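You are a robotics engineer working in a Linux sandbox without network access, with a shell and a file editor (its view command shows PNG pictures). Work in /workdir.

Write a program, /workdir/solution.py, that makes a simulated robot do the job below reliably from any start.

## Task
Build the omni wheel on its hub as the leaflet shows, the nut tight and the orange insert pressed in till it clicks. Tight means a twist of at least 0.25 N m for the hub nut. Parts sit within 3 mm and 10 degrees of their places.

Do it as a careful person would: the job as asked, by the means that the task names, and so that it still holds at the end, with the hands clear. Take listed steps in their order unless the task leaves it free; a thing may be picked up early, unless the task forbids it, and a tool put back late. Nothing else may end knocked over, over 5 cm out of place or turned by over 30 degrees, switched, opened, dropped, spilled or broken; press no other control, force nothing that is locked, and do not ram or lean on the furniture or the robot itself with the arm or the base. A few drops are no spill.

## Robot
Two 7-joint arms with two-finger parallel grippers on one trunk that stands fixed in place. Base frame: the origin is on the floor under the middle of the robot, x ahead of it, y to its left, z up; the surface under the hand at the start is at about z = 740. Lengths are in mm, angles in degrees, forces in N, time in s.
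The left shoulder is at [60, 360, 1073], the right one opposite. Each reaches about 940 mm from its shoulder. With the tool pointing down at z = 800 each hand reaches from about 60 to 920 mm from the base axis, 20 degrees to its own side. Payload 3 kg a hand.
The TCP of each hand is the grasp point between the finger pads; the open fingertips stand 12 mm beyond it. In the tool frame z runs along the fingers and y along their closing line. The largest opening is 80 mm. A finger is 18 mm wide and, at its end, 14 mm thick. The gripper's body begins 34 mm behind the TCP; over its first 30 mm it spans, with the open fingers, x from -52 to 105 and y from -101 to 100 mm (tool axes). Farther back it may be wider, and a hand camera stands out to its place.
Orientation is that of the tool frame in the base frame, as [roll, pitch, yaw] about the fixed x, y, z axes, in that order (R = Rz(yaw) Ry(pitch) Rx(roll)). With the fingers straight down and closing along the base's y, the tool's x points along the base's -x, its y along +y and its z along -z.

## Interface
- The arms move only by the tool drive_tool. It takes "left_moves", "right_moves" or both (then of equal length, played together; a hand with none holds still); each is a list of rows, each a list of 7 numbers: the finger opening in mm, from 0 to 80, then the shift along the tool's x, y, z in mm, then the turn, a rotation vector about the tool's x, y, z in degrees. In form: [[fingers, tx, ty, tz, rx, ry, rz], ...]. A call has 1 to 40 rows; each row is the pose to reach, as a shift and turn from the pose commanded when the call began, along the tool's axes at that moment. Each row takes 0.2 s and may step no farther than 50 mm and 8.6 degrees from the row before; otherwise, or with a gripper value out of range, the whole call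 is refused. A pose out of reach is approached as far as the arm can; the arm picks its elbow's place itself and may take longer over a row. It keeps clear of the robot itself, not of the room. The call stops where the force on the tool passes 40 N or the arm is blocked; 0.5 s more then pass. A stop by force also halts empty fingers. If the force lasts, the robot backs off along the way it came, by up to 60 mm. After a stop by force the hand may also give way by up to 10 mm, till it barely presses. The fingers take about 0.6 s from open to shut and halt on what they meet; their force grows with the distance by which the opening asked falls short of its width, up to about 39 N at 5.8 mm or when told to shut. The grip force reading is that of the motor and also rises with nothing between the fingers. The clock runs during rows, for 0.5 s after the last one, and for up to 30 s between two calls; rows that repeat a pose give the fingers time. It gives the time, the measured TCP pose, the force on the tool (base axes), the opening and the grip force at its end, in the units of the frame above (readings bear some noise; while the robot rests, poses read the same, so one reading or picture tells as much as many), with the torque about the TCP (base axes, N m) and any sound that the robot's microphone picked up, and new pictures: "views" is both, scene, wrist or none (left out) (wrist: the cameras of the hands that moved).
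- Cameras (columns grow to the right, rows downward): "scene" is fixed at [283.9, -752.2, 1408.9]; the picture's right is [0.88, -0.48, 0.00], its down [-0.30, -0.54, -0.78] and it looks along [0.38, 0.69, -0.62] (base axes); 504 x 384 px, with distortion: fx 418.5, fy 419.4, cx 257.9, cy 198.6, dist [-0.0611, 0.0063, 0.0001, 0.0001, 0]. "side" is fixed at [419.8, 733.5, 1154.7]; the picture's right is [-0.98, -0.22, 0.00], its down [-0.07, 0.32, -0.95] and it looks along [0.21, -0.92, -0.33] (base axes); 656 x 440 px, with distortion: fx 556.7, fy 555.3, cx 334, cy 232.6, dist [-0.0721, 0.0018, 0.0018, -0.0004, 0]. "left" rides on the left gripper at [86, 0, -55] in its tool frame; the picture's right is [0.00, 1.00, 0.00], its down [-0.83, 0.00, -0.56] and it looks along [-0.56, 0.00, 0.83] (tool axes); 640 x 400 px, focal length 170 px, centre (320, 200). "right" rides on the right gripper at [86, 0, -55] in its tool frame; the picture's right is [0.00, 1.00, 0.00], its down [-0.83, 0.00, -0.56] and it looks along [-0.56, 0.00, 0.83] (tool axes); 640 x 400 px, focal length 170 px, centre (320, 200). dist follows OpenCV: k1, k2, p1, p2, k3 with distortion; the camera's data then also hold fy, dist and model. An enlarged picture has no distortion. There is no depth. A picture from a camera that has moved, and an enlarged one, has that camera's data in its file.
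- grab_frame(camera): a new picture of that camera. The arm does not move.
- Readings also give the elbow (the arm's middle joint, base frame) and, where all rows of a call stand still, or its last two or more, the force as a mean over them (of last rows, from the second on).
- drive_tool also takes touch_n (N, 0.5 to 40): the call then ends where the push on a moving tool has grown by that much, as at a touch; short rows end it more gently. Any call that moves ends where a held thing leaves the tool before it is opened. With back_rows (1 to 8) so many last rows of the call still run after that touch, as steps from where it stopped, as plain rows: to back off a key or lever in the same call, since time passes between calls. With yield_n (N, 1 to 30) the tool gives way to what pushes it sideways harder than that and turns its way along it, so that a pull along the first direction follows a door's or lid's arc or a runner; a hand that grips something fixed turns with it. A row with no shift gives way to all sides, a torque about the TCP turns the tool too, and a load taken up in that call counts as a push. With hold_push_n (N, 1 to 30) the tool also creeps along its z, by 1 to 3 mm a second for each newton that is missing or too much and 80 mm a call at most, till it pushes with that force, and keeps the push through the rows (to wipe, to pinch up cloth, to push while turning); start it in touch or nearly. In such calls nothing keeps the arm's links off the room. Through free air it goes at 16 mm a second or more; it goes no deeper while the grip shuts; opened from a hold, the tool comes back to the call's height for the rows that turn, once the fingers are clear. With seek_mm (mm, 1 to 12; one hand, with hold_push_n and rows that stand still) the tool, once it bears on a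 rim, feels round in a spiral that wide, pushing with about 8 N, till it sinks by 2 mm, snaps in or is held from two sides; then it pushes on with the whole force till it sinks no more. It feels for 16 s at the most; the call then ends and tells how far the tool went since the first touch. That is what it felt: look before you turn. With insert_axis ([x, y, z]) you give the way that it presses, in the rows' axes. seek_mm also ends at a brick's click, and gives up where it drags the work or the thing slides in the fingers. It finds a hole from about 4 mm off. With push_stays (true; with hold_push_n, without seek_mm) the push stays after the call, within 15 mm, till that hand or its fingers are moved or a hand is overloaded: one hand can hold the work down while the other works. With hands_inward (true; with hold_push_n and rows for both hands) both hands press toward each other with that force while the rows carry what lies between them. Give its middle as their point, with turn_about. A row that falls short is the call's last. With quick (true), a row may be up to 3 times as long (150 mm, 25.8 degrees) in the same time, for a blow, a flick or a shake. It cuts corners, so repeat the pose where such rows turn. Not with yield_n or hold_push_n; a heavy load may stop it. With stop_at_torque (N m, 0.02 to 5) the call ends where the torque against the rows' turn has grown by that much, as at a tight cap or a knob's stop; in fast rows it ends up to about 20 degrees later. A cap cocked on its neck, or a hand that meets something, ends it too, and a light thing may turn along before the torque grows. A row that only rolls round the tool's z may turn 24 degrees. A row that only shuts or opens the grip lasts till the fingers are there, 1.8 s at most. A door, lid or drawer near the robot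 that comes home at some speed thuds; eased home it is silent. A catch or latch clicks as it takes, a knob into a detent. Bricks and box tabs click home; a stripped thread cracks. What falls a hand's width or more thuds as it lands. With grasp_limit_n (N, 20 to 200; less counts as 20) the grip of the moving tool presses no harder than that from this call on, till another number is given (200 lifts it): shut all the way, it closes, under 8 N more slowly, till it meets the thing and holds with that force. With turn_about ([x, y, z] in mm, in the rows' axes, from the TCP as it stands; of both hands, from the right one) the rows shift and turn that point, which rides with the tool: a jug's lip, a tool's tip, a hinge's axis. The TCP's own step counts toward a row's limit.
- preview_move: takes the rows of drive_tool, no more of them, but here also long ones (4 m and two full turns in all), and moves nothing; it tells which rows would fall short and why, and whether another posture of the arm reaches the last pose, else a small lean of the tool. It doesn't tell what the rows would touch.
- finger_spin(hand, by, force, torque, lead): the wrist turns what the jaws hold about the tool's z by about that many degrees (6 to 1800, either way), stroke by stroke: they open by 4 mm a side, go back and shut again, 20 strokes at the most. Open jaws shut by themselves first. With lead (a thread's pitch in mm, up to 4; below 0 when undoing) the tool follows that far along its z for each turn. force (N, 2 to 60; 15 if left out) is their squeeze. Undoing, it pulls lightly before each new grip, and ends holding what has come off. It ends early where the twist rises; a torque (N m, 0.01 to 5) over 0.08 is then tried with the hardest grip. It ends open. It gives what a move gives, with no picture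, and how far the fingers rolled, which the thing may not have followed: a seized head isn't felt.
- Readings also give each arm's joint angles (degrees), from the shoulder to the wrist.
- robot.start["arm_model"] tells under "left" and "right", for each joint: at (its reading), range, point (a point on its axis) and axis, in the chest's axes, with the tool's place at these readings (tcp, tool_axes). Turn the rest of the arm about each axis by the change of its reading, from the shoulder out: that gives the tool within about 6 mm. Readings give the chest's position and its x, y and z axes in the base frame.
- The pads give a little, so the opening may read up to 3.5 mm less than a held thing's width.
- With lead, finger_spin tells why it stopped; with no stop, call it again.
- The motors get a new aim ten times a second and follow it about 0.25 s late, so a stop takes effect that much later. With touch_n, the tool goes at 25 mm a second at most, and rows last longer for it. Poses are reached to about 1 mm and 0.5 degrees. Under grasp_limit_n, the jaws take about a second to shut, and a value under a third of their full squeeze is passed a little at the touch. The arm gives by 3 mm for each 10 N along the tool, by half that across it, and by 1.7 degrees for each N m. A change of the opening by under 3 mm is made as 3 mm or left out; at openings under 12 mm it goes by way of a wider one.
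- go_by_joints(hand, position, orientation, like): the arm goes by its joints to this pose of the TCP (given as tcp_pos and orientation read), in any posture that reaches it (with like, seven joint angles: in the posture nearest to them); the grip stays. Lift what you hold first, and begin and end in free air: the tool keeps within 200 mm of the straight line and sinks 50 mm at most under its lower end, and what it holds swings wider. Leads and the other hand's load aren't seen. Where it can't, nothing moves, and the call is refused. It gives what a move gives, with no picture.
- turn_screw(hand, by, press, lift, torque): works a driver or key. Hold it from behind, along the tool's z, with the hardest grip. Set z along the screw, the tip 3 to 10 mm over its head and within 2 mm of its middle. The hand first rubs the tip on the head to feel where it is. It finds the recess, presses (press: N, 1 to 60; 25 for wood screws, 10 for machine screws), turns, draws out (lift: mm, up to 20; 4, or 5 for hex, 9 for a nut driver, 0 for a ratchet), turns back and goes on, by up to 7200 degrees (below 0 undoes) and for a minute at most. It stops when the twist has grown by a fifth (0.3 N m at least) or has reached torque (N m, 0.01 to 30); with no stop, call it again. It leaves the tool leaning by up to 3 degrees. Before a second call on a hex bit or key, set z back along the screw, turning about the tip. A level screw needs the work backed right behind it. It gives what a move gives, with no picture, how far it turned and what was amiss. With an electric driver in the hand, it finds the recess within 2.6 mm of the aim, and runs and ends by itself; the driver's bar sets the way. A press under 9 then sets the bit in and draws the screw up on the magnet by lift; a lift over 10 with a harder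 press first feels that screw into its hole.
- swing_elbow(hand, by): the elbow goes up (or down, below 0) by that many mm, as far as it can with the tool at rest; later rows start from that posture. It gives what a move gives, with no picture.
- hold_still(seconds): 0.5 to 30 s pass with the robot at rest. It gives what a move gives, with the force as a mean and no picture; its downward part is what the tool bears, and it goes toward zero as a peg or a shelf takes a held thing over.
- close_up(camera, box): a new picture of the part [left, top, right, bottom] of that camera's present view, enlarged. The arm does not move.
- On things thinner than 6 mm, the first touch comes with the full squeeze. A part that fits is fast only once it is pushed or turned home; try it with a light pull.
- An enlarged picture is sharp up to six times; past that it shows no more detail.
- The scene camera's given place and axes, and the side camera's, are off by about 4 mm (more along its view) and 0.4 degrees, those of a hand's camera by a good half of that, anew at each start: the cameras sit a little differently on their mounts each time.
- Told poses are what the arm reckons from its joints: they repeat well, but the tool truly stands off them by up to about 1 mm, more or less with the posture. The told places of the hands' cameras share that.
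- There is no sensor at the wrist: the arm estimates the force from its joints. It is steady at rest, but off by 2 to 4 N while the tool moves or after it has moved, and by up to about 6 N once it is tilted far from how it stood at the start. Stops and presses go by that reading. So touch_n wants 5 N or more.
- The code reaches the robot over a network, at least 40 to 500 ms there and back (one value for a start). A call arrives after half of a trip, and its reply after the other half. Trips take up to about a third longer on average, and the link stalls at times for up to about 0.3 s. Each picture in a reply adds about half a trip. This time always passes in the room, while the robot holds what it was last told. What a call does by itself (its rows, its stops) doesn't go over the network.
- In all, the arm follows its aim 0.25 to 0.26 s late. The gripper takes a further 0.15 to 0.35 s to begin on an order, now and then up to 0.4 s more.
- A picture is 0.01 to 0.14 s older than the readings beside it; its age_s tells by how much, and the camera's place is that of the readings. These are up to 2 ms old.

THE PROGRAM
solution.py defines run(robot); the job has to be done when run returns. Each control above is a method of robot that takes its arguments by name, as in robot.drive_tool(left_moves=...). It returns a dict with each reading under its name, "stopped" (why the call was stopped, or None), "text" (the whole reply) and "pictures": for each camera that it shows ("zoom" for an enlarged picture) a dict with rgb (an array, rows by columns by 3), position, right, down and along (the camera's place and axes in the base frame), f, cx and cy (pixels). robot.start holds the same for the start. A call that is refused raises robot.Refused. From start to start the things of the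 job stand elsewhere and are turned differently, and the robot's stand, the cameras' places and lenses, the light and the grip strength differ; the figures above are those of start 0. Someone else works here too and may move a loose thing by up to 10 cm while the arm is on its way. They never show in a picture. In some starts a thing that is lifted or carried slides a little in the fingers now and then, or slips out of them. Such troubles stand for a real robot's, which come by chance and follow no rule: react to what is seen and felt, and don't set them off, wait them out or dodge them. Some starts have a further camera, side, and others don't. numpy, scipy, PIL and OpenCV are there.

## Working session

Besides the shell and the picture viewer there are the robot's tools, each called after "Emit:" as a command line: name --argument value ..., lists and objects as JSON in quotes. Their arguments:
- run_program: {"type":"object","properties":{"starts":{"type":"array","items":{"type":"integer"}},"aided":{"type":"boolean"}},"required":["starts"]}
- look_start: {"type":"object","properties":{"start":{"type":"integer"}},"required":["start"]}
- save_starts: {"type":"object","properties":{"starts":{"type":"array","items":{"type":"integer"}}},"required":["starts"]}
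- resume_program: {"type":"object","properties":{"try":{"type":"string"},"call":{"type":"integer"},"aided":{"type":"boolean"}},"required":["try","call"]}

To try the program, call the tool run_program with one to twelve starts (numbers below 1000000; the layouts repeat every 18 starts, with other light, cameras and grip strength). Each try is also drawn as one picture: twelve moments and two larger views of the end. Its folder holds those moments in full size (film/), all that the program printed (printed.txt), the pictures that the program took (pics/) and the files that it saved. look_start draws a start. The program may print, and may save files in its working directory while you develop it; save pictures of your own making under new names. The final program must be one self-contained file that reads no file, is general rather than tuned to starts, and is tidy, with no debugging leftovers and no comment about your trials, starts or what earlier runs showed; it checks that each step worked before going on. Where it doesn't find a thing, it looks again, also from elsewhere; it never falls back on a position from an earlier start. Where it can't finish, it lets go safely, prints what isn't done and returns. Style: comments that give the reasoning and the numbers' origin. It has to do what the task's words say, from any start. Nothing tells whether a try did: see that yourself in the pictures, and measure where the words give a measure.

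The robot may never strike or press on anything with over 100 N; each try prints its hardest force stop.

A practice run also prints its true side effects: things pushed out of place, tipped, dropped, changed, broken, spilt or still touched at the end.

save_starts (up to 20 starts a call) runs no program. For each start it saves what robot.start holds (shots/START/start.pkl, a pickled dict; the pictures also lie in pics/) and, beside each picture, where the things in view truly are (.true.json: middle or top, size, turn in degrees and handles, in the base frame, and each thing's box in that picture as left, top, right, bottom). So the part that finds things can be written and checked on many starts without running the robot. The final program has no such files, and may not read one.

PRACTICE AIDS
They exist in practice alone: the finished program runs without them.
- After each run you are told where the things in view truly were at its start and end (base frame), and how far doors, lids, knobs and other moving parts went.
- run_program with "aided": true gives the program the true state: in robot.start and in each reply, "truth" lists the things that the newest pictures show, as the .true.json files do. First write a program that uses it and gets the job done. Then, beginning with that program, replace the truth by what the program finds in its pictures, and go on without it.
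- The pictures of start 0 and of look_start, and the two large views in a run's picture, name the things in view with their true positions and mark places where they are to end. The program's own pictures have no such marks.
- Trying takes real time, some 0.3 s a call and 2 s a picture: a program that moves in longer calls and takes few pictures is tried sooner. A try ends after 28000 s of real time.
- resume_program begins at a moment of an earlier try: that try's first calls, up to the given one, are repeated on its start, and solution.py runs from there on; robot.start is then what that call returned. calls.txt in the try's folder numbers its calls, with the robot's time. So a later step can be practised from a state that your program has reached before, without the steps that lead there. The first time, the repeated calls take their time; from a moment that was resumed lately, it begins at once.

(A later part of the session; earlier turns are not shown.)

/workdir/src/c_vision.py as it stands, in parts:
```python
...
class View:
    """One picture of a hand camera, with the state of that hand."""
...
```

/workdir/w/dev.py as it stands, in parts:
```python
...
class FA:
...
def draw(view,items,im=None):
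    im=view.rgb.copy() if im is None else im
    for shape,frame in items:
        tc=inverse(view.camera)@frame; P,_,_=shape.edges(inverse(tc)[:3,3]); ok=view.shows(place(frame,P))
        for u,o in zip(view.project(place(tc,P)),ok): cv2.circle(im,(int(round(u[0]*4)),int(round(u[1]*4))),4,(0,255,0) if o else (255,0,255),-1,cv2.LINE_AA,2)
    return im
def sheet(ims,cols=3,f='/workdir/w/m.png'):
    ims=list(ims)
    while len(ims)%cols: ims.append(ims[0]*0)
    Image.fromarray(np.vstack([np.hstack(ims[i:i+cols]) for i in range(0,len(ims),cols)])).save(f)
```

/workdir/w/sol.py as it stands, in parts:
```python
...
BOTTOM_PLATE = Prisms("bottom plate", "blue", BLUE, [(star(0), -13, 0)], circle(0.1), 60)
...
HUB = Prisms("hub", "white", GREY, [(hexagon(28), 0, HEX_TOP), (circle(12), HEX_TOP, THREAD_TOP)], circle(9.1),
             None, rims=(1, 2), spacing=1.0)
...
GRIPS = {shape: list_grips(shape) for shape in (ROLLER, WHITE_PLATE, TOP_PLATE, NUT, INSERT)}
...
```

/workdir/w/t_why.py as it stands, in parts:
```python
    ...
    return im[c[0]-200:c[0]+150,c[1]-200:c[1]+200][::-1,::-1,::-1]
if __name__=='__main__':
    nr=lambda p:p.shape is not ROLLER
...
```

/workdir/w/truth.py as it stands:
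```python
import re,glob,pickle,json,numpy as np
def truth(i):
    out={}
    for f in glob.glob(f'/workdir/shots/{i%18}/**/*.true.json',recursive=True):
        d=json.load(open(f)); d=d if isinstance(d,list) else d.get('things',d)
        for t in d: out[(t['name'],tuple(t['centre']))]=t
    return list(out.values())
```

Emit:
run_program --starts '[0,10]'

```text
start 0: the program ran to its end; ended at 1900 s after 1004 calls; force stops 0; side effects: none; picture: runs/018_start0/film.png
truly, at the start (base frame, mm): white middle plate middle [757.0, 72.0, 755.0], turned 104.0 degrees; blue top plate middle [766.0, -336.0, 749.0], turned -170.0 degrees; red roller middle [810.0, -124.0, 750.0], turned 154.0 degrees; red roller middle [638.0, 201.0, 750.0], turned -120.0 degrees; red roller middle [486.0, -174.0, 750.0], turned 107.0 degrees; red roller middle [595.0, -51.0, 750.0], turned -11.0 degrees; red roller middle [553.0, -44.0, 750.0], turned -81.0 degrees; red roller middle [540.0, -134.0, 750.0], turned -12.0 degrees; red roller middle [380.0, -25.0, 750.0], turned 75.0 degrees; red roller middle [752.0, -190.0, 750.0], turned 132.0 degrees; red roller middle [453.0, -9.0, 750.0], turned 72.0 degrees; red roller middle [551.0, -303.0, 750.0], turned -10.0 degrees; red roller middle [588.0, -130.0, 750.0], turned -15.0 degrees; red roller middle [446.0, -345.0, 750.0], turned -56.0 degrees; hub nut middle [518.0, -298.0, 745.0], turned -81.0 degrees; orange hub insert middle [813.0, -63.0, 749.0], turned -60.0 degrees
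truly, at the end (base frame, mm): white middle plate middle [757.0, 72.0, 755.0], turned 104.0 degrees; blue top plate middle [766.0, -336.0, 749.0], turned -170.0 degrees; red roller middle [735.0, -63.0, 770.0], turned -150.0 degrees; red roller middle [638.0, 201.0, 750.0], turned -120.0 degrees; red roller middle [645.0, -116.0, 770.0], turned 30.0 degrees; red roller middle [644.0, -64.0, 770.0], turned -30.0 degrees; red roller middle [690.0, -141.0, 770.0], turned 91.0 degrees; red roller middle [690.0, -38.0, 770.0], turned -90.0 degrees; red roller middle [380.0, -25.0, 750.0], turned 75.0 degrees; red roller middle [735.0, -115.0, 770.0], turned 150.0 degrees; red roller middle [453.0, -9.0, 750.0], turned 72.0 degrees; red roller middle [551.0, -303.0, 750.0], turned -10.0 degrees; red roller middle [460.0, -95.0, 750.0], turned 0.0 degrees; red roller middle [446.0, -345.0, 750.0], turned -56.0 degrees; hub nut middle [518.0, -298.0, 745.0], turned -81.0 degrees; orange hub insert middle [489.0, 53.0, 749.0], turned -64.0 degrees
Looking again, since the fingers closed to 37.0 mm on the insert
Looking again, since a roller is missing under the white plate
Looking again, since the right hand did not arrive: it fell short
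Looking again, since a roller is missing under the white plate
Looking again, since the right hand did not arrive: it fell short
Looking again, since a roller is missing under the white plate
Looking again, since the right hand did not arrive: it fell short
Looking again, since a roller is missing under the white plate
Looking again, since a roller is missing under the white plate
Looking again, since a roller is missing under the white plate
Not in the wheel: 6 x roller, 1 x white plate, 1 x top plate, 1 x nut, 1 x insert
calls 1004 time 1900.5

start 10: the program ran to its end; ended at 1695 s after 683 calls; force stops 0; side effects: none; picture: runs/018_start10/film.png
truly, at the start (base frame, mm): white middle plate middle [828.0, 172.0, 755.0], turned -11.0 degrees; blue top plate middle [823.0, -154.0, 749.0], turned -108.0 degrees; red roller middle [535.0, 254.0, 750.0], turned -32.0 degrees; red roller middle [680.0, 334.0, 750.0], turned -83.0 degrees; red roller middle [838.0, 42.0, 750.0], turned 141.0 degrees; red roller middle [574.0, 152.0, 750.0], turned -108.0 degrees; red roller middle [535.0, -165.0, 750.0], turned 110.0 degrees; red roller middle [670.0, 215.0, 758.0], turned 112.0 degrees; red roller middle [522.0, -236.0, 750.0], turned -46.0 degrees; red roller middle [509.0, -61.0, 750.0], turned -4.0 degrees; red roller middle [713.0, -105.0, 758.0], turned 162.0 degrees; red roller middle [854.0, -19.0, 750.0], turned 73.0 degrees; red roller middle [737.0, -298.0, 750.0], turned 112.0 degrees; red roller middle [677.0, -289.0, 750.0], turned -142.0 degrees; hub nut middle [519.0, 15.0, 745.0], turned -147.0 degrees; orange hub insert middle [614.0, 84.0, 749.0], turned 81.0 degrees
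truly, at the end (base frame, mm): white middle plate middle [828.0, 172.0, 755.0], turned -11.0 degrees; blue top plate middle [823.0, -154.0, 749.0], turned -108.0 degrees; red roller middle [535.0, 254.0, 750.0], turned -32.0 degrees; red roller middle [680.0, 334.0, 750.0], turned -83.0 degrees; red roller middle [740.0, -42.0, 770.0], turned 90.0 degrees; red roller middle [695.0, -16.0, 770.0], turned -150.0 degrees; red roller middle [785.0, 36.0, 770.0], turned 30.0 degrees; red roller middle [740.0, 62.0, 770.0], turned 90.0 degrees; red roller middle [522.0, -236.0, 750.0], turned -46.0 degrees; red roller middle [695.0, 35.0, 770.0], turned -30.0 degrees; red roller middle [450.0, -206.0, 750.0], turned 180.0 degrees; red roller middle [460.0, -127.0, 750.0], turned 108.0 degrees; red roller middle [737.0, -298.0, 750.0], turned 112.0 degrees; red roller middle [786.0, -16.0, 770.0], turned -30.0 degrees; hub nut middle [519.0, 15.0, 745.0], turned -147.0 degrees; orange hub insert middle [614.0, 84.0, 749.0], turned 81.0 degrees
Looking again, since the fingers closed to 37.2 mm on the roller
Looking again, since a roller is missing under the white plate
Looking again, since a roller is missing under the white plate
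Looking again, since a roller is missing under the white plate
Looking again, since a roller is missing under the white plate
Looking again, since a roller is missing under the white plate
Looking again, since a roller is missing under the white plate
Looking again, since a roller is missing under the white plate
Looking again, since a roller is missing under the white plate
Looking again, since a roller is missing under the white plate
Not in the wheel: 6 x roller, 1 x white plate, 1 x top plate, 1 x nut, 1 x insert
calls 683 time 1694.6
```

```bash
cd /workdir; grep -n -B12 -m1 "fingers closed" runs/018_start0/log.txt | cut -c1-170; grep -B9 -m1 "is missing" runs/018_start0/log.txt | cut -c1-150;  grep -B6 -m1 "did not arrive" runs/018_start0/log.txt | cut -c1-190; echo; grep -B5 -m1 "fingers closed" runs/018_start10/log.txt | cut -c1-170; grep -B9 -m1 "is missing" runs/018_start10/log.txt | cut -c1-150
cat > w/fits.py <<'EOF'
from dev import *
def load(run):
    out=[];ims={}
    with open(f'/workdir/runs/{run}/fits.pkl','rb') as f:
        while True:
            try: d=pickle.load(f)
            except EOFError: break
            V=[]
            for v in d['views']:
                if v['jpg'] is not None: ims[v['key']]=v['jpg']
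                a=FA(v['side']); a.mount=v['mount']; a.white=v['white']
                w=View.__new__(View); w.arm=a; w.png=ims[v['key']]
                for k in('focal','centre','told','tool','width','hub'): setattr(w,k,v[k])
                V.append(w)
            d['V']=V; d['S']={s.name:s for s in [*GRIPS,BOTTOM_PLATE,HUB]}[d['shape']]; out.append(d)
    return out
def ready(d):
    for w in d['V']:
        if not hasattr(w,'rgb'): w.rgb=cv2.imdecode(w.png,1)
    return d['V']
def pic(d,k=0,frame=None):
    im=draw(ready(d)[k],[(d['S'],d['result'][0] if frame is None else frame)]); cv2.putText(im,f"{d['call']} {d['shape']} {d['result'][1]:.2f}",(5,20),0,.6,(255,255,0),2); return im
if __name__=='__main__':
    ims=[]
    for a in sys.argv[1:]:
        if '_start' in a: F=load(a); continue
        c,_,k=a.partition(':'); ds=[d for d in F if d['call']==int(c)]; ims.append(pic(ds[int(k or -1)]))
    sheet(ims,min(3,len(ims)))
EOF
```

```text
1-[  26   38.7]    find bottom plate [([688, -89, 776], 0.74), ([764, -335, 754], 0.65)]
2-[  43   79.0] wheel [691.28 -89.97 773.52] h30.0 t0.0 ['[ 0.99 -0.26  0.07][-0.05  0.23 -0.11]', '[-0.71  0.93  3.29][ 0.03 -0.08  0.14]']
3-[  43   79.0]    find roller [([551, -303, 750], 0.99), ([640, 200, 750], 0.99), ([540, -134, 750], 0.99), ([589, -130, 750], 0.99), ([752, -190, 751], 0.98), ([486, -1
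4-[  43   79.0]    find white plate [([758, 71, 741], 0.88)]
5-[  43   79.0]    find top plate [([766, -336, 741], 0.93), ([691, -90, 764], 0.61)]
6-[  43   79.0]    find nut [([518, -297, 740], 0.91)]
7-[  43   79.0]    find insert [([815, -64, 740], 0.94)]
8-[  43   79.0] survey 16 leaflet 845.4964378407984
9-[  45  104.3] PICK insert right c2.6 w25 o37 [814.66 -63.8  740.45] h-4.1 t0.0 -> [488.   -80.   740.22] lean [ -6.88 -19.84] [-20.28  -5.44] yaw 161 105
10-[  48  112.0]    fit insert 0.80 [812.94 -63.46 739.72] h0.4 t0.5 d[-1.75  0.22 -0.73][0.4  0.32 4.52]
11-[  50  114.6]    aligned [-0.75  0.25  1.2 ][ 0.03 -0.3  -0.09]
12:[  53  119.3] TROUBLE the fingers closed to 37.0 mm on the insert
[ 232  393.6]    got w28.9 held [ 0.61  0.   14.45]
[ 233  398.2]    from [528.2 -63.6 783.8]
[ 234  401.6]    lowered by 19.5 f6: [528.4 -63.9 764.5]
[ 236  404.4] set down [528.83 -64.33 750.22] h44.9 t0.0
[ 240  417.8]    fit bottom plate 0.80 [692.43 -89.98 773.21] h29.4 t0.2 d[ 1.   -0.57 -0.31][ 0.16 -0.09 -0.02]
[ 241  417.8]    fit roller 0.81 [737.83 -64.31 770.55] h119.3 t0.6 d[ 0.02 -0.44 -0.65][ 0.02 -0.47 -0.12]
[ 241  417.8]    fit roller 0.88 [692.39 -37.99 769.95] h179.5 t0.5 d[ 0.54 -0.28 -1.33][0.   0.48 0.07]
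[ 241  417.8]    fit roller 0.84 [647.68 -63.19 770.3 ] h-120.8 t0.4 d[-0.31 -0.45 -0.89][-0.03  0.26 -0.25]
[ 241  417.8]    fit roller 0.79 [ 646.63 -116.94  769.22] h-59.5 t0.5 d[ 0.97 -1.44 -1.81][ 0.03 -0.63  1.02]
[ 241  417.8] TROUBLE a roller is missing under the white plate
[ 247  431.6]    fit roller 0.90 [692.26 -37.74 770.44] h179.5 t0.1 d[-0.53 -0.54 -0.99][-0.   -0.1  -0.04]
[ 247  431.6]    fit roller 0.81 [647.52 -62.95 770.47] h-120.8 t0.6 d[-1.08  0.28 -0.96][-0.01 -0.65 -0.31]
[ 247  431.6]    fit roller 0.90 [ 646.88 -115.81  770.44] h-60.3 t0.5 d[ 0.62  0.34 -0.98][0.   0.55 0.19]
[ 247  431.6]    fit roller 0.51 [ 692.23 -142.11  770.71] h-0.4 t1.8 d[ 1.4  -0.43 -0.72][-0.01  1.84  0.1 ]
[ 247  431.6]    fit roller 0.77 [ 737.03 -116.78  770.4 ] h60.8 t2.1 d[ 0.12 -1.33 -1.02][ 0.   -2.06  1.27]
[ 247  431.6]    find roller [([692, -38, 770], 0.9), ([647, -116, 770], 0.9), ([738, -64, 770], 0.86), ([693, -142, 770], 0.84), ([648, -63, 770], 0.81), ([737, -117, 770], 0.78)]
[ 266  464.2] TROUBLE the right hand did not arrive: it fell short

[ 100  287.2]    lowered by 11.5 f5: [740.9  59.5 786.4]
[ 103  291.1]    fit roller 0.96 [741.02  60.49 771.04] h179.3 t0.1 d[-0.29 -0.42 -0.01][-0.   -0.18 -0.57]
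[ 104  291.1] PICK roller left c0.8 w30 o37.0 [575.17 150.13 749.58] h163.0 t0.0 -> [695.72  35.56 774.73] lean [ 0. -0.] [-2.01 -3.46] yaw -107 -30
[ 106  296.0]    fit roller 1.00 [574.99 149.57 749.46] h162.2 t0.0 d[ 0.02  0.59 -0.12][ 0.   -0.03 -0.87]
[ 108  300.0]    aligned [ 0.16 -0.25  0.26][0.   0.   0.18]
[ 111  306.2] TROUBLE the fingers closed to 37.2 mm on the roller
[ 240  572.0]    held [ 1.19 -0.65 14.42] [-0.03  0.03 90.07]
[ 241  572.0]    fit bottom plate 0.71 [740.43  11.22 773.36] h30.1 t0.0 d[0.78 1.39 0.03][0.01 0.01 0.05]
[ 246  579.9]    aligned [ 0.06  0.31 -0.3 ][-0.04 -0.2  -0.01]
[ 246  579.9]    from [782.9 -14.3 797.6]
[ 247  582.5]    lowered by 11.0 f5: [782.8 -14.2 786.4]
[ 250  586.4]    fit roller 0.97 [784.66 -14.7  771.02] h60.0 t0.2 d[-0.45  0.44 -0.23][-0.    0.18 -0.11]
[ 255  603.1]    fit bottom plate 0.82 [740.6    8.49 773.66] h29.8 t0.1 d[-0.44 -1.06  0.33][ 0.14 -0.   -0.35]
[ 256  603.1]    fit roller 0.77 [785.66  33.74 770.23] h119.9 t1.0 d[-0.46  0.05 -1.33][-0.06 -0.85  0.1 ]
[ 256  603.1]    fit roller 0.92 [741.22  60.21 770.35] h-179.4 t3.9 d[-0.42 -0.01 -1.31][0.01 4.01 0.8 ]
[ 256  603.1] TROUBLE a roller is missing under the white plate
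```

```bash
cd /workdir && sed -n '50,54p;247,268p' runs/018_start0/calls.txt | cut -c1-260; sed -n '108,111p' runs/018_start10/calls.txt | cut -c1-300; ls runs/018_start0; grep -A14 -m1 "PICK roller right c1[0-9]" runs/018_start10/log.txt | cut -c1-200; ls -la --time-style=full-iso runs/018_start0/log.txt runs/018_start10/log.txt solution.py
```

```text
50 114.6 s drive_tool
51 116.6 s drive_tool
52 118.0 s drive_tool
53 119.3 s drive_tool
54 120.7 s drive_tool
247 431.6 s close_up
248 438.1 s drive_tool
249 438.1 s close_up
250 440.7 s drive_tool
251 440.7 s close_up
252 443.3 s drive_tool
253 443.3 s close_up
254 446.2 s drive_tool
255 446.3 s close_up
256 448.8 s drive_tool
257 448.9 s close_up
258 451.4 s drive_tool
259 451.5 s close_up
260 454.0 s drive_tool
261 457.6 s drive_tool
262 457.7 s close_up
263 460.2 s drive_tool
264 460.3 s close_up
265 463.4 s drive_tool
266 464.2 s drive_tool
267 468.5 s drive_tool
268 468.5 s close_up
108 300.0 s drive_tool
109 302.5 s drive_tool
110 304.3 s drive_tool
111 306.2 s drive_tool
calls.txt
film
film.png
fits.pkl
log.txt
pics
printed.txt
solution.py
[  45  133.0] PICK roller right c13.5 w20 o34 [853.81 -19.4  752.08] h161.2 t0.0 -> [508.   104.   750.03] lean [  5.92 -26.6 ] [-23.07  -6.62] yaw 176 106
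[  48  142.3]    fit roller 0.96 [854.46 -17.37 749.88] h162.9 t0.6 d[ 0.04 -2.13 -2.2 ][-0.02  0.56  1.74]
[  50  146.4]    aligned [ 0.28 -0.15  0.21][-0.07  0.11 -0.19]
[  52  150.7]    got w18.5 held [ 0.13 -0.    9.59]
[  53  156.5]    from [ 455.9 -128.1  776.7]
[  54  160.5]    ! drive_tool stopped in row 14 (right hand): the force on the tool changed by as much as was asked; the commanded pose now lies on the row's line, as far along as the tool got None [-
[  54  160.5]    lowered by 19.5 f6: [ 456.1 -128.6  758.3]
[  56  164.3] set down [ 460.   -127.52  750.03] h179.8 t0.0
[  59  189.5] PICK roller left c9.3 w20 o30 [837.6   41.26 752.08] h51.9 t0.0 -> [492.   176.   750.03] lean [ -9.88 -12.59] [ 0. -0.] yaw 52 45
[  61  196.7]    fit roller 0.96 [838.95  40.21 749.78] h50.8 t0.0 d[ 0.   -1.71 -2.3 ][-0.05 -0.01 -1.11]
[  63  200.7]    aligned [-0.03 -0.06 -0.31][ 0.   -0.01 -0.03]
[  65  204.9]    got w18.3 held [-0.16  0.   10.45]
[  66  210.1]    from [507.8 104.3 777.2]
[  67  214.0]    ! drive_tool stopped in row 14 (left hand): the force on the tool changed by as much as was asked; the commanded pose now lies on the row's line, as far along as the tool got None [-0
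[  67  214.0]    lowered by 19.5 f6: [507.7 104.7 761.7]
-rw-r--r-- 1 agent agent 50611 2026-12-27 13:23:31.431567130 +0000 runs/018_start0/log.txt
-rw-r--r-- 1 agent agent 32171 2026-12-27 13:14:14.491547935 +0000 runs/018_start10/log.txt
-rw-r--r-- 1 agent agent 78120 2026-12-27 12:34:31.275465799 +0000 solution.py
```

```bash
cd /workdir && grep -A22 -m1 "fingers closed" runs/018_start0/log.txt | grep -v "find [wtnr]" | cut -c1-190 | head -12; grep -A12 -m1 "fingers closed" runs/018_start10/log.txt | grep "find roller" | tail -1| cut -c1-420; grep -m1 "find roller" runs/018_start10/log.txt | cut -c1-420; ls -la --time-style=full-iso runs/016_start0/{solution.py,log.txt,film.png} runs/016_start0/pics/{004,050,101,184}_zoom.png; python - <<'EOF'
import re
L=[l.split() for l in open('/workdir/runs/018_start0/calls.txt')]
print(L[:2], L[230:242])
EOF
```

```text
[  53  119.3] TROUBLE the fingers closed to 37.0 mm on the insert
[  58  130.4]    fit roller 0.10 [731.99 -65.31 772.66] h117.8 t0.9 d[1.08 4.12 1.24][ 0.13  0.87 -2.15]
[  58  130.4]    fit roller 0.10 [694.35 -39.68 771.6 ] h-178.1 t2.0 d[-2.99  1.4   0.18][0.01 1.98 1.98]
[  58  130.4]    fit roller 0.10 [648.33 -64.76 771.56] h-121.7 t3.1 d[-0.28  1.9   0.13][ 0.32  3.12 -1.59]
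[  58  130.4]    fit roller 0.10 [ 648.48 -111.28  772.8 ] h-63.5 t2.3 d[-2.88  3.98  1.38][ 0.21  2.25 -3.36]
[  58  130.4]    fit roller 0.10 [ 690.1  -137.62  772.79] h-2.2 t3.9 d[-1.1   4.05  1.37][-0.05 -3.93 -2.12]
[  58  130.4]    fit roller 0.00 [ 738.95 -113.23  770.45] h42.3 t3.4 d[ 3.78 -1.21 -0.97][ -1.87   2.82 -17.54]
[  83  166.9]    find insert [([805, 4, 741], 0.87)]
[  83  166.9] survey 16 leaflet 845.4964378407984
[  84  166.9]    preview: left hand would fall short: row 27, 28, 29, 30 (row 27: joint 7 at its end (1 is at the shoulder); short by 3.0 mm and 56.0 degrees; another posture of the arm 
[  85  166.9] PICK insert left c2.6 w25 o37 [805.4    3.57 740.9 ] h4.6 t0.0 -> [492.    52.   740.22] lean [ -9.08 -10.66] [-13.52   3.62] yaw -40 -105
[  88  190.4]    fit insert 0.85 [807.44   1.86 738.63] h9.3 t0.7 d[ 1.9  -1.87 -2.27][-0.13 -0.71  4.68]
[ 142  373.1]    find roller [([681, 333, 750], 0.98), ([536, -164, 750], 0.98), ([460, -126, 750], 0.98), ([738, -296, 750], 0.97), ([451, -205, 750], 0.97), ([678, -288, 750], 0.96), ([536, 253, 749], 0.93), ([575, 148, 749], 0.93), ([523, -235, 750], 0.9), ([510, -60, 751], 0.86), ([508, 105, 753], 0.75), ([810, 424, 757], 0.52), ([808, 372, 761], 0.5), ([861, 433, 763], 0.48), ([870, 393, 745], 0.47)]
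[  43  101.1]    find roller [([681, 332, 750], 0.98), ([536, -165, 750], 0.97), ([738, -297, 749], 0.97), ([522, -235, 750], 0.96), ([677, -288, 749], 0.94), ([671, 214, 758], 0.93), ([536, 253, 749], 0.91), ([575, 150, 750], 0.91), ([854, -19, 752], 0.87), ([838, 41, 752], 0.84), ([713, -104, 760], 0.77), ([510, -60, 751], 0.75), ([863, 386, 758], 0.48)]
-rw-r--r-- 1 agent agent 1391300 1970-01-01 00:00:00.000000000 +0000 runs/016_start0/film.png
-rw-r--r-- 1 agent agent    7960 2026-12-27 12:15:23.123426229 +0000 runs/016_start0/log.txt
-rw-r--r-- 1 agent agent  260993 1970-01-01 00:00:00.000000000 +0000 runs/016_start0/pics/004_zoom.png
-rw-r--r-- 1 agent agent  313241 1970-01-01 00:00:00.000000000 +0000 runs/016_start0/pics/050_zoom.png
-rw-r--r-- 1 agent agent  254845 1970-01-01 00:00:00.000000000 +0000 runs/016_start0/pics/101_zoom.png
-rw-r--r-- 1 agent agent  293297 1970-01-01 00:00:00.000000000 +0000 runs/016_start0/pics/184_zoom.png
-rw-r--r-- 1 agent agent   73946 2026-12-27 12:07:33.035003499 +0000 runs/016_start0/solution.py
[['1', '3.5', 's', 'drive_tool'], ['2', '6.5', 's', 'drive_tool']] [['231', '392.2', 's', 'drive_tool'], ['232', '393.6', 's', 'drive_tool'], ['233', '398.2', 's', 'drive_tool'], ['234', '401.6', 's', 'drive_tool'], ['235', '402.8', 's', 'drive_tool'], ['236', '404.4', 's', 'drive_tool'], ['237', '411.8', 's', 'drive_tool'], ['238', '411.9', 's', 'preview_move'], ['239', '417.8', 's', 'drive_tool'], ['240', '417.8', 's', 'close_up'], ['241', '418.1', 's', 'close_up'], ['242', '419.7', 's', 'drive_tool']]
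```

```bash
cd /workdir/w && python fits.py 018_start10 106 256:1 256:0; ls ../runs/018_start10/film; grep -n -A12 -m1 "PICK roller.*\[57[45]\.[0-9]* *14[789]" ../runs/018_start10/log.txt | cut -c1-160 | head -5; grep "got w" ../runs/018_start10/log.txt | cut -c1-70 | tr '\n' ';'
```

```text
00_0s.png
01_44s.png
02_87s.png
03_197s.png
04_282s.png
05_390s.png
06_539s.png
07_745s.png
08_984s.png
09_1245s.png
10_1467s.png
11_1695s.png
61:[ 143  373.1] PICK roller right c0.5 w30 o37.0 [575.22 148.06 748.97] h161.2 t0.0 -> [695.39 -15.73 774.73] lean [ 0. -0.] [ 1.96 -3.49] yaw 71 29
62-[ 145  395.6]    fit roller 1.00 [574.1  151.44 749.79] h162.0 t3.1 d[ 2.15 -2.84  0.82][-0.07  3.06  0.8 ]
63-[ 148  400.7]    aligned [ 0.07 -0.24  0.19][-0.2  -0.4  -0.07]
64-[ 150  405.0]    got w28.8 held [-0.26  0.   14.91]
65-[ 152  408.5]    fit roller 1.00 [694.52 -16.12 796.24] h-60.4 t4.0 d[ 0.05 -0.18 -0.09][ 0.   -0.26  0.22]
[  52  150.7]    got w18.5 held [ 0.13 -0.    9.59];[  65  204.9]    got w18.3 held [-0.16  0.   10.45];[  77  239.3]    got w18.3 held [-0.05  0.    7.09];[  89  270.8]    got w28.8 held [ 0.12  0.   14.98];[ 150  405.0]    got w28.8 held [-0.26  0.   14.91];[ 172  440.1]    got w28.8 held [-0.4   0.   14.97];[ 195  479.8]    got w28.8 held [-0.06  0.   14.6 ];[ 214  520.1]    got w28.8 held [-0.05  0.   14.78];[ 238  566.5]    got w28.8 held [ 0.36  0.   14.63];[ 364  898.9]    got w17.8 held [-0.31  0.    8.89];[ 375  925.8]    got w28.8 held [ 0.45  0.   15.83];[ 434 1078.0]    got w18.3 held [0.22 0.   9.84];[ 445 1105.7]    got w28.8 held [-0.16  0.   15.66];[ 531 1335.7]    got w17.6 held [-0.36  0.    9.83];[ 542 1362.2]    got w28.8 held [ 0.32  0.   14.84];[ 648 1619.3]    got w18.3 held [0.4  0.   9.66];[ 660 1649.0]    got w28.8 held [-0.19  0.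   15.02];
```

View /workdir/w/m.png

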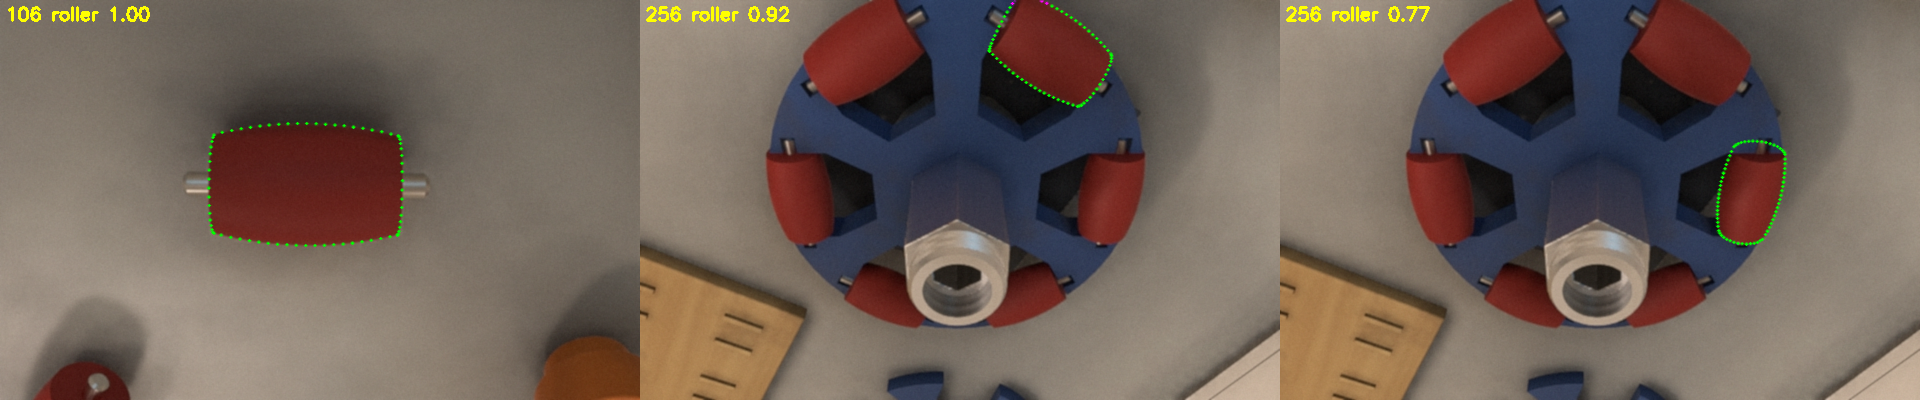

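```bash
cd /workdir && grep -n "TROUBLE\|survey\|preview" runs/018_start0/log.txt | cut -c1-230 | head -32; python - <<'EOF'
import json,glob,numpy as np
fs=sorted(glob.glob('/workdir/runs/018_start0/pics/*zoom.json'))
print(len(fs)); d=json.load(open(fs[0])); print({k:v for k,v in d.items()})
EOF
```

```text
8:[  43   79.0] survey 16 leaflet 845.4964378407984
12:[  53  119.3] TROUBLE the fingers closed to 37.0 mm on the insert
25:[  83  166.9] survey 16 leaflet 845.4964378407984
26:[  84  166.9]    preview: left hand would fall short: row 27, 28, 29, 30 (row 27: joint 7 at its end (1 is at the shoulder); short by 3.0 mm and 56.0 degrees; another posture of the arm 
78:[ 176  310.2]    preview: left hand would fall short: row 14, 15 (row 14: joint 7 at its end (1 is at the shoulder); short by 9.0 mm and 60.0 degrees; another posture of the arm reaches 
90:[ 197  342.2]    preview: right hand would fall short: row 27, 28, 29, 30, 31 (row 27: joint 7 at its end (1 is at the shoulder); short by 3.0 mm and 47.0 degrees; another posture of the
91:[ 198  342.2]    preview: right hand would fall short: row 32, 33, 34, 35, 36 (row 32: joint 7 at its end (1 is at the shoulder); short by 2.0 mm and 53.0 degrees; another posture of the
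92:[ 199  342.2]    preview: right hand would fall short: row 28, 29, 30, 31, 32 (row 28: joint 2, 7 at its end (1 is at the shoulder); short by 3.0 mm and 51.0 degrees; another posture of 
116:[ 241  417.8] TROUBLE a roller is missing under the white plate
124:[ 266  464.2] TROUBLE the right hand did not arrive: it fell short
137:[ 296  512.4] survey 12 leaflet 845.4964378407984
146:[ 310  574.1]    preview: right hand would fall short: row 27, 28, 29, 30, 31 (row 27: joint 7 at its end (1 is at the shoulder); short by 3.0 mm and 50.0 degrees; another posture of the
147:[ 311  574.1]    preview: right hand would fall short: row 26, 27, 28, 29, 30, 31, 32, 33, 34 (row 26: joint 7 at its end (1 is at the shoulder); short by 1.0 mm and 28.0 degrees; anothe
148:[ 312  574.1]    preview: right hand would fall short: row 24, 25, 26 (row 24: joint 7 at its end (1 is at the shoulder); short by 2.0 mm and 55.0 degrees; another posture of the arm rea
149:[ 313  574.1]    preview: right hand would fall short: row 19, 20, 21 (row 19: joint 2, 7 at its end (1 is at the shoulder); short by 4.0 mm and 51.0 degrees; another posture of the arm 
221:[ 436  789.2] TROUBLE a roller is missing under the white plate
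229:[ 461  834.1] TROUBLE the right hand did not arrive: it fell short
242:[ 490  880.5] survey 14 leaflet 845.4964378407984
268:[ 541 1024.3]    preview: right hand would fall short: row 27, 28, 29, 30, 31 (row 27: joint 7 at its end (1 is at the shoulder); short by 3.0 mm and 44.0 degrees; another posture of the
269:[ 542 1024.3]    preview: right hand would fall short: row 23, 24, 25 (row 23: joint 7 at its end (1 is at the shoulder); short by 2.0 mm and 47.0 degrees; another posture of the arm rea
270:[ 543 1024.3]    preview: left hand would fall short: row 14, 15, 16, 17, 18, 19, 20 (row 14: joint 7 at its end (1 is at the shoulder); short by 7.0 mm and 57.0 degrees; another posture
340:[ 660 1230.0] TROUBLE a roller is missing under the white plate
348:[ 684 1273.4] TROUBLE the right hand did not arrive: it fell short
361:[ 714 1321.1] survey 14 leaflet 845.4964378407984
389:[ 764 1452.2]    preview: right hand would fall short: row 27, 28, 29, 30, 31, 32, 33, 34 (row 27: the arm would meet the other arm; short by 3.0 mm and 28.0 degrees; another posture of 
390:[ 765 1452.2]    preview: right hand would fall short: row 20, 21, 22 (row 20: joint 7 at its end (1 is at the shoulder); short by 2.0 mm and 44.0 degrees; another posture of the arm rea
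421:[ 824 1547.4]    preview: right hand would fall short: row 11, 12, 13, 14, 15 (row 11: joint 1, 2 at its end (1 is at the shoulder); short by 5.0 mm and 3.0 degrees; another posture of t
422:[ 825 1547.4]    preview: right hand would fall short: row 11, 12, 13, 14, 15 (row 11: joint 1, 2 at its end (1 is at the shoulder); short by 5.0 mm and 3.0 degrees; another posture of t
423:[ 826 1547.4]    preview: right hand would fall short: row 11, 12, 13, 14, 15 (row 11: joint 1, 2 at its end (1 is at the shoulder); short by 5.0 mm and 3.0 degrees; another posture of t
424:[ 827 1547.4]    preview: right hand would fall short: row 11, 12, 13, 14, 15 (row 11: joint 1, 2 at its end (1 is at the shoulder); short by 5.0 mm and 3.0 degrees; another posture of t
425:[ 828 1547.4]    preview: right hand would fall short: row 11, 12, 13, 14, 15 (row 11: joint 1, 2 at its end (1 is at the shoulder); short by 5.0 mm and 3.0 degrees; another posture of t
426:[ 829 1547.4]    preview: right hand would fall short: row 11, 12, 13, 14, 15, 16 (row 11: joint 1, 2 at its end (1 is at the shoulder); short by 5.0 mm and 3.0 degrees; another posture 
248
{'position': [366.4, 109.1, 1024.6], 'right': [-0.001, 1.0, 0.0006], 'down': [0.8263, 0.0005, 0.5632], 'along': [0.5632, 0.001, -0.8263], 'f': 272.3, 'cx': 320.0, 'cy': 320.0, 'age_s': 0.026}
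```

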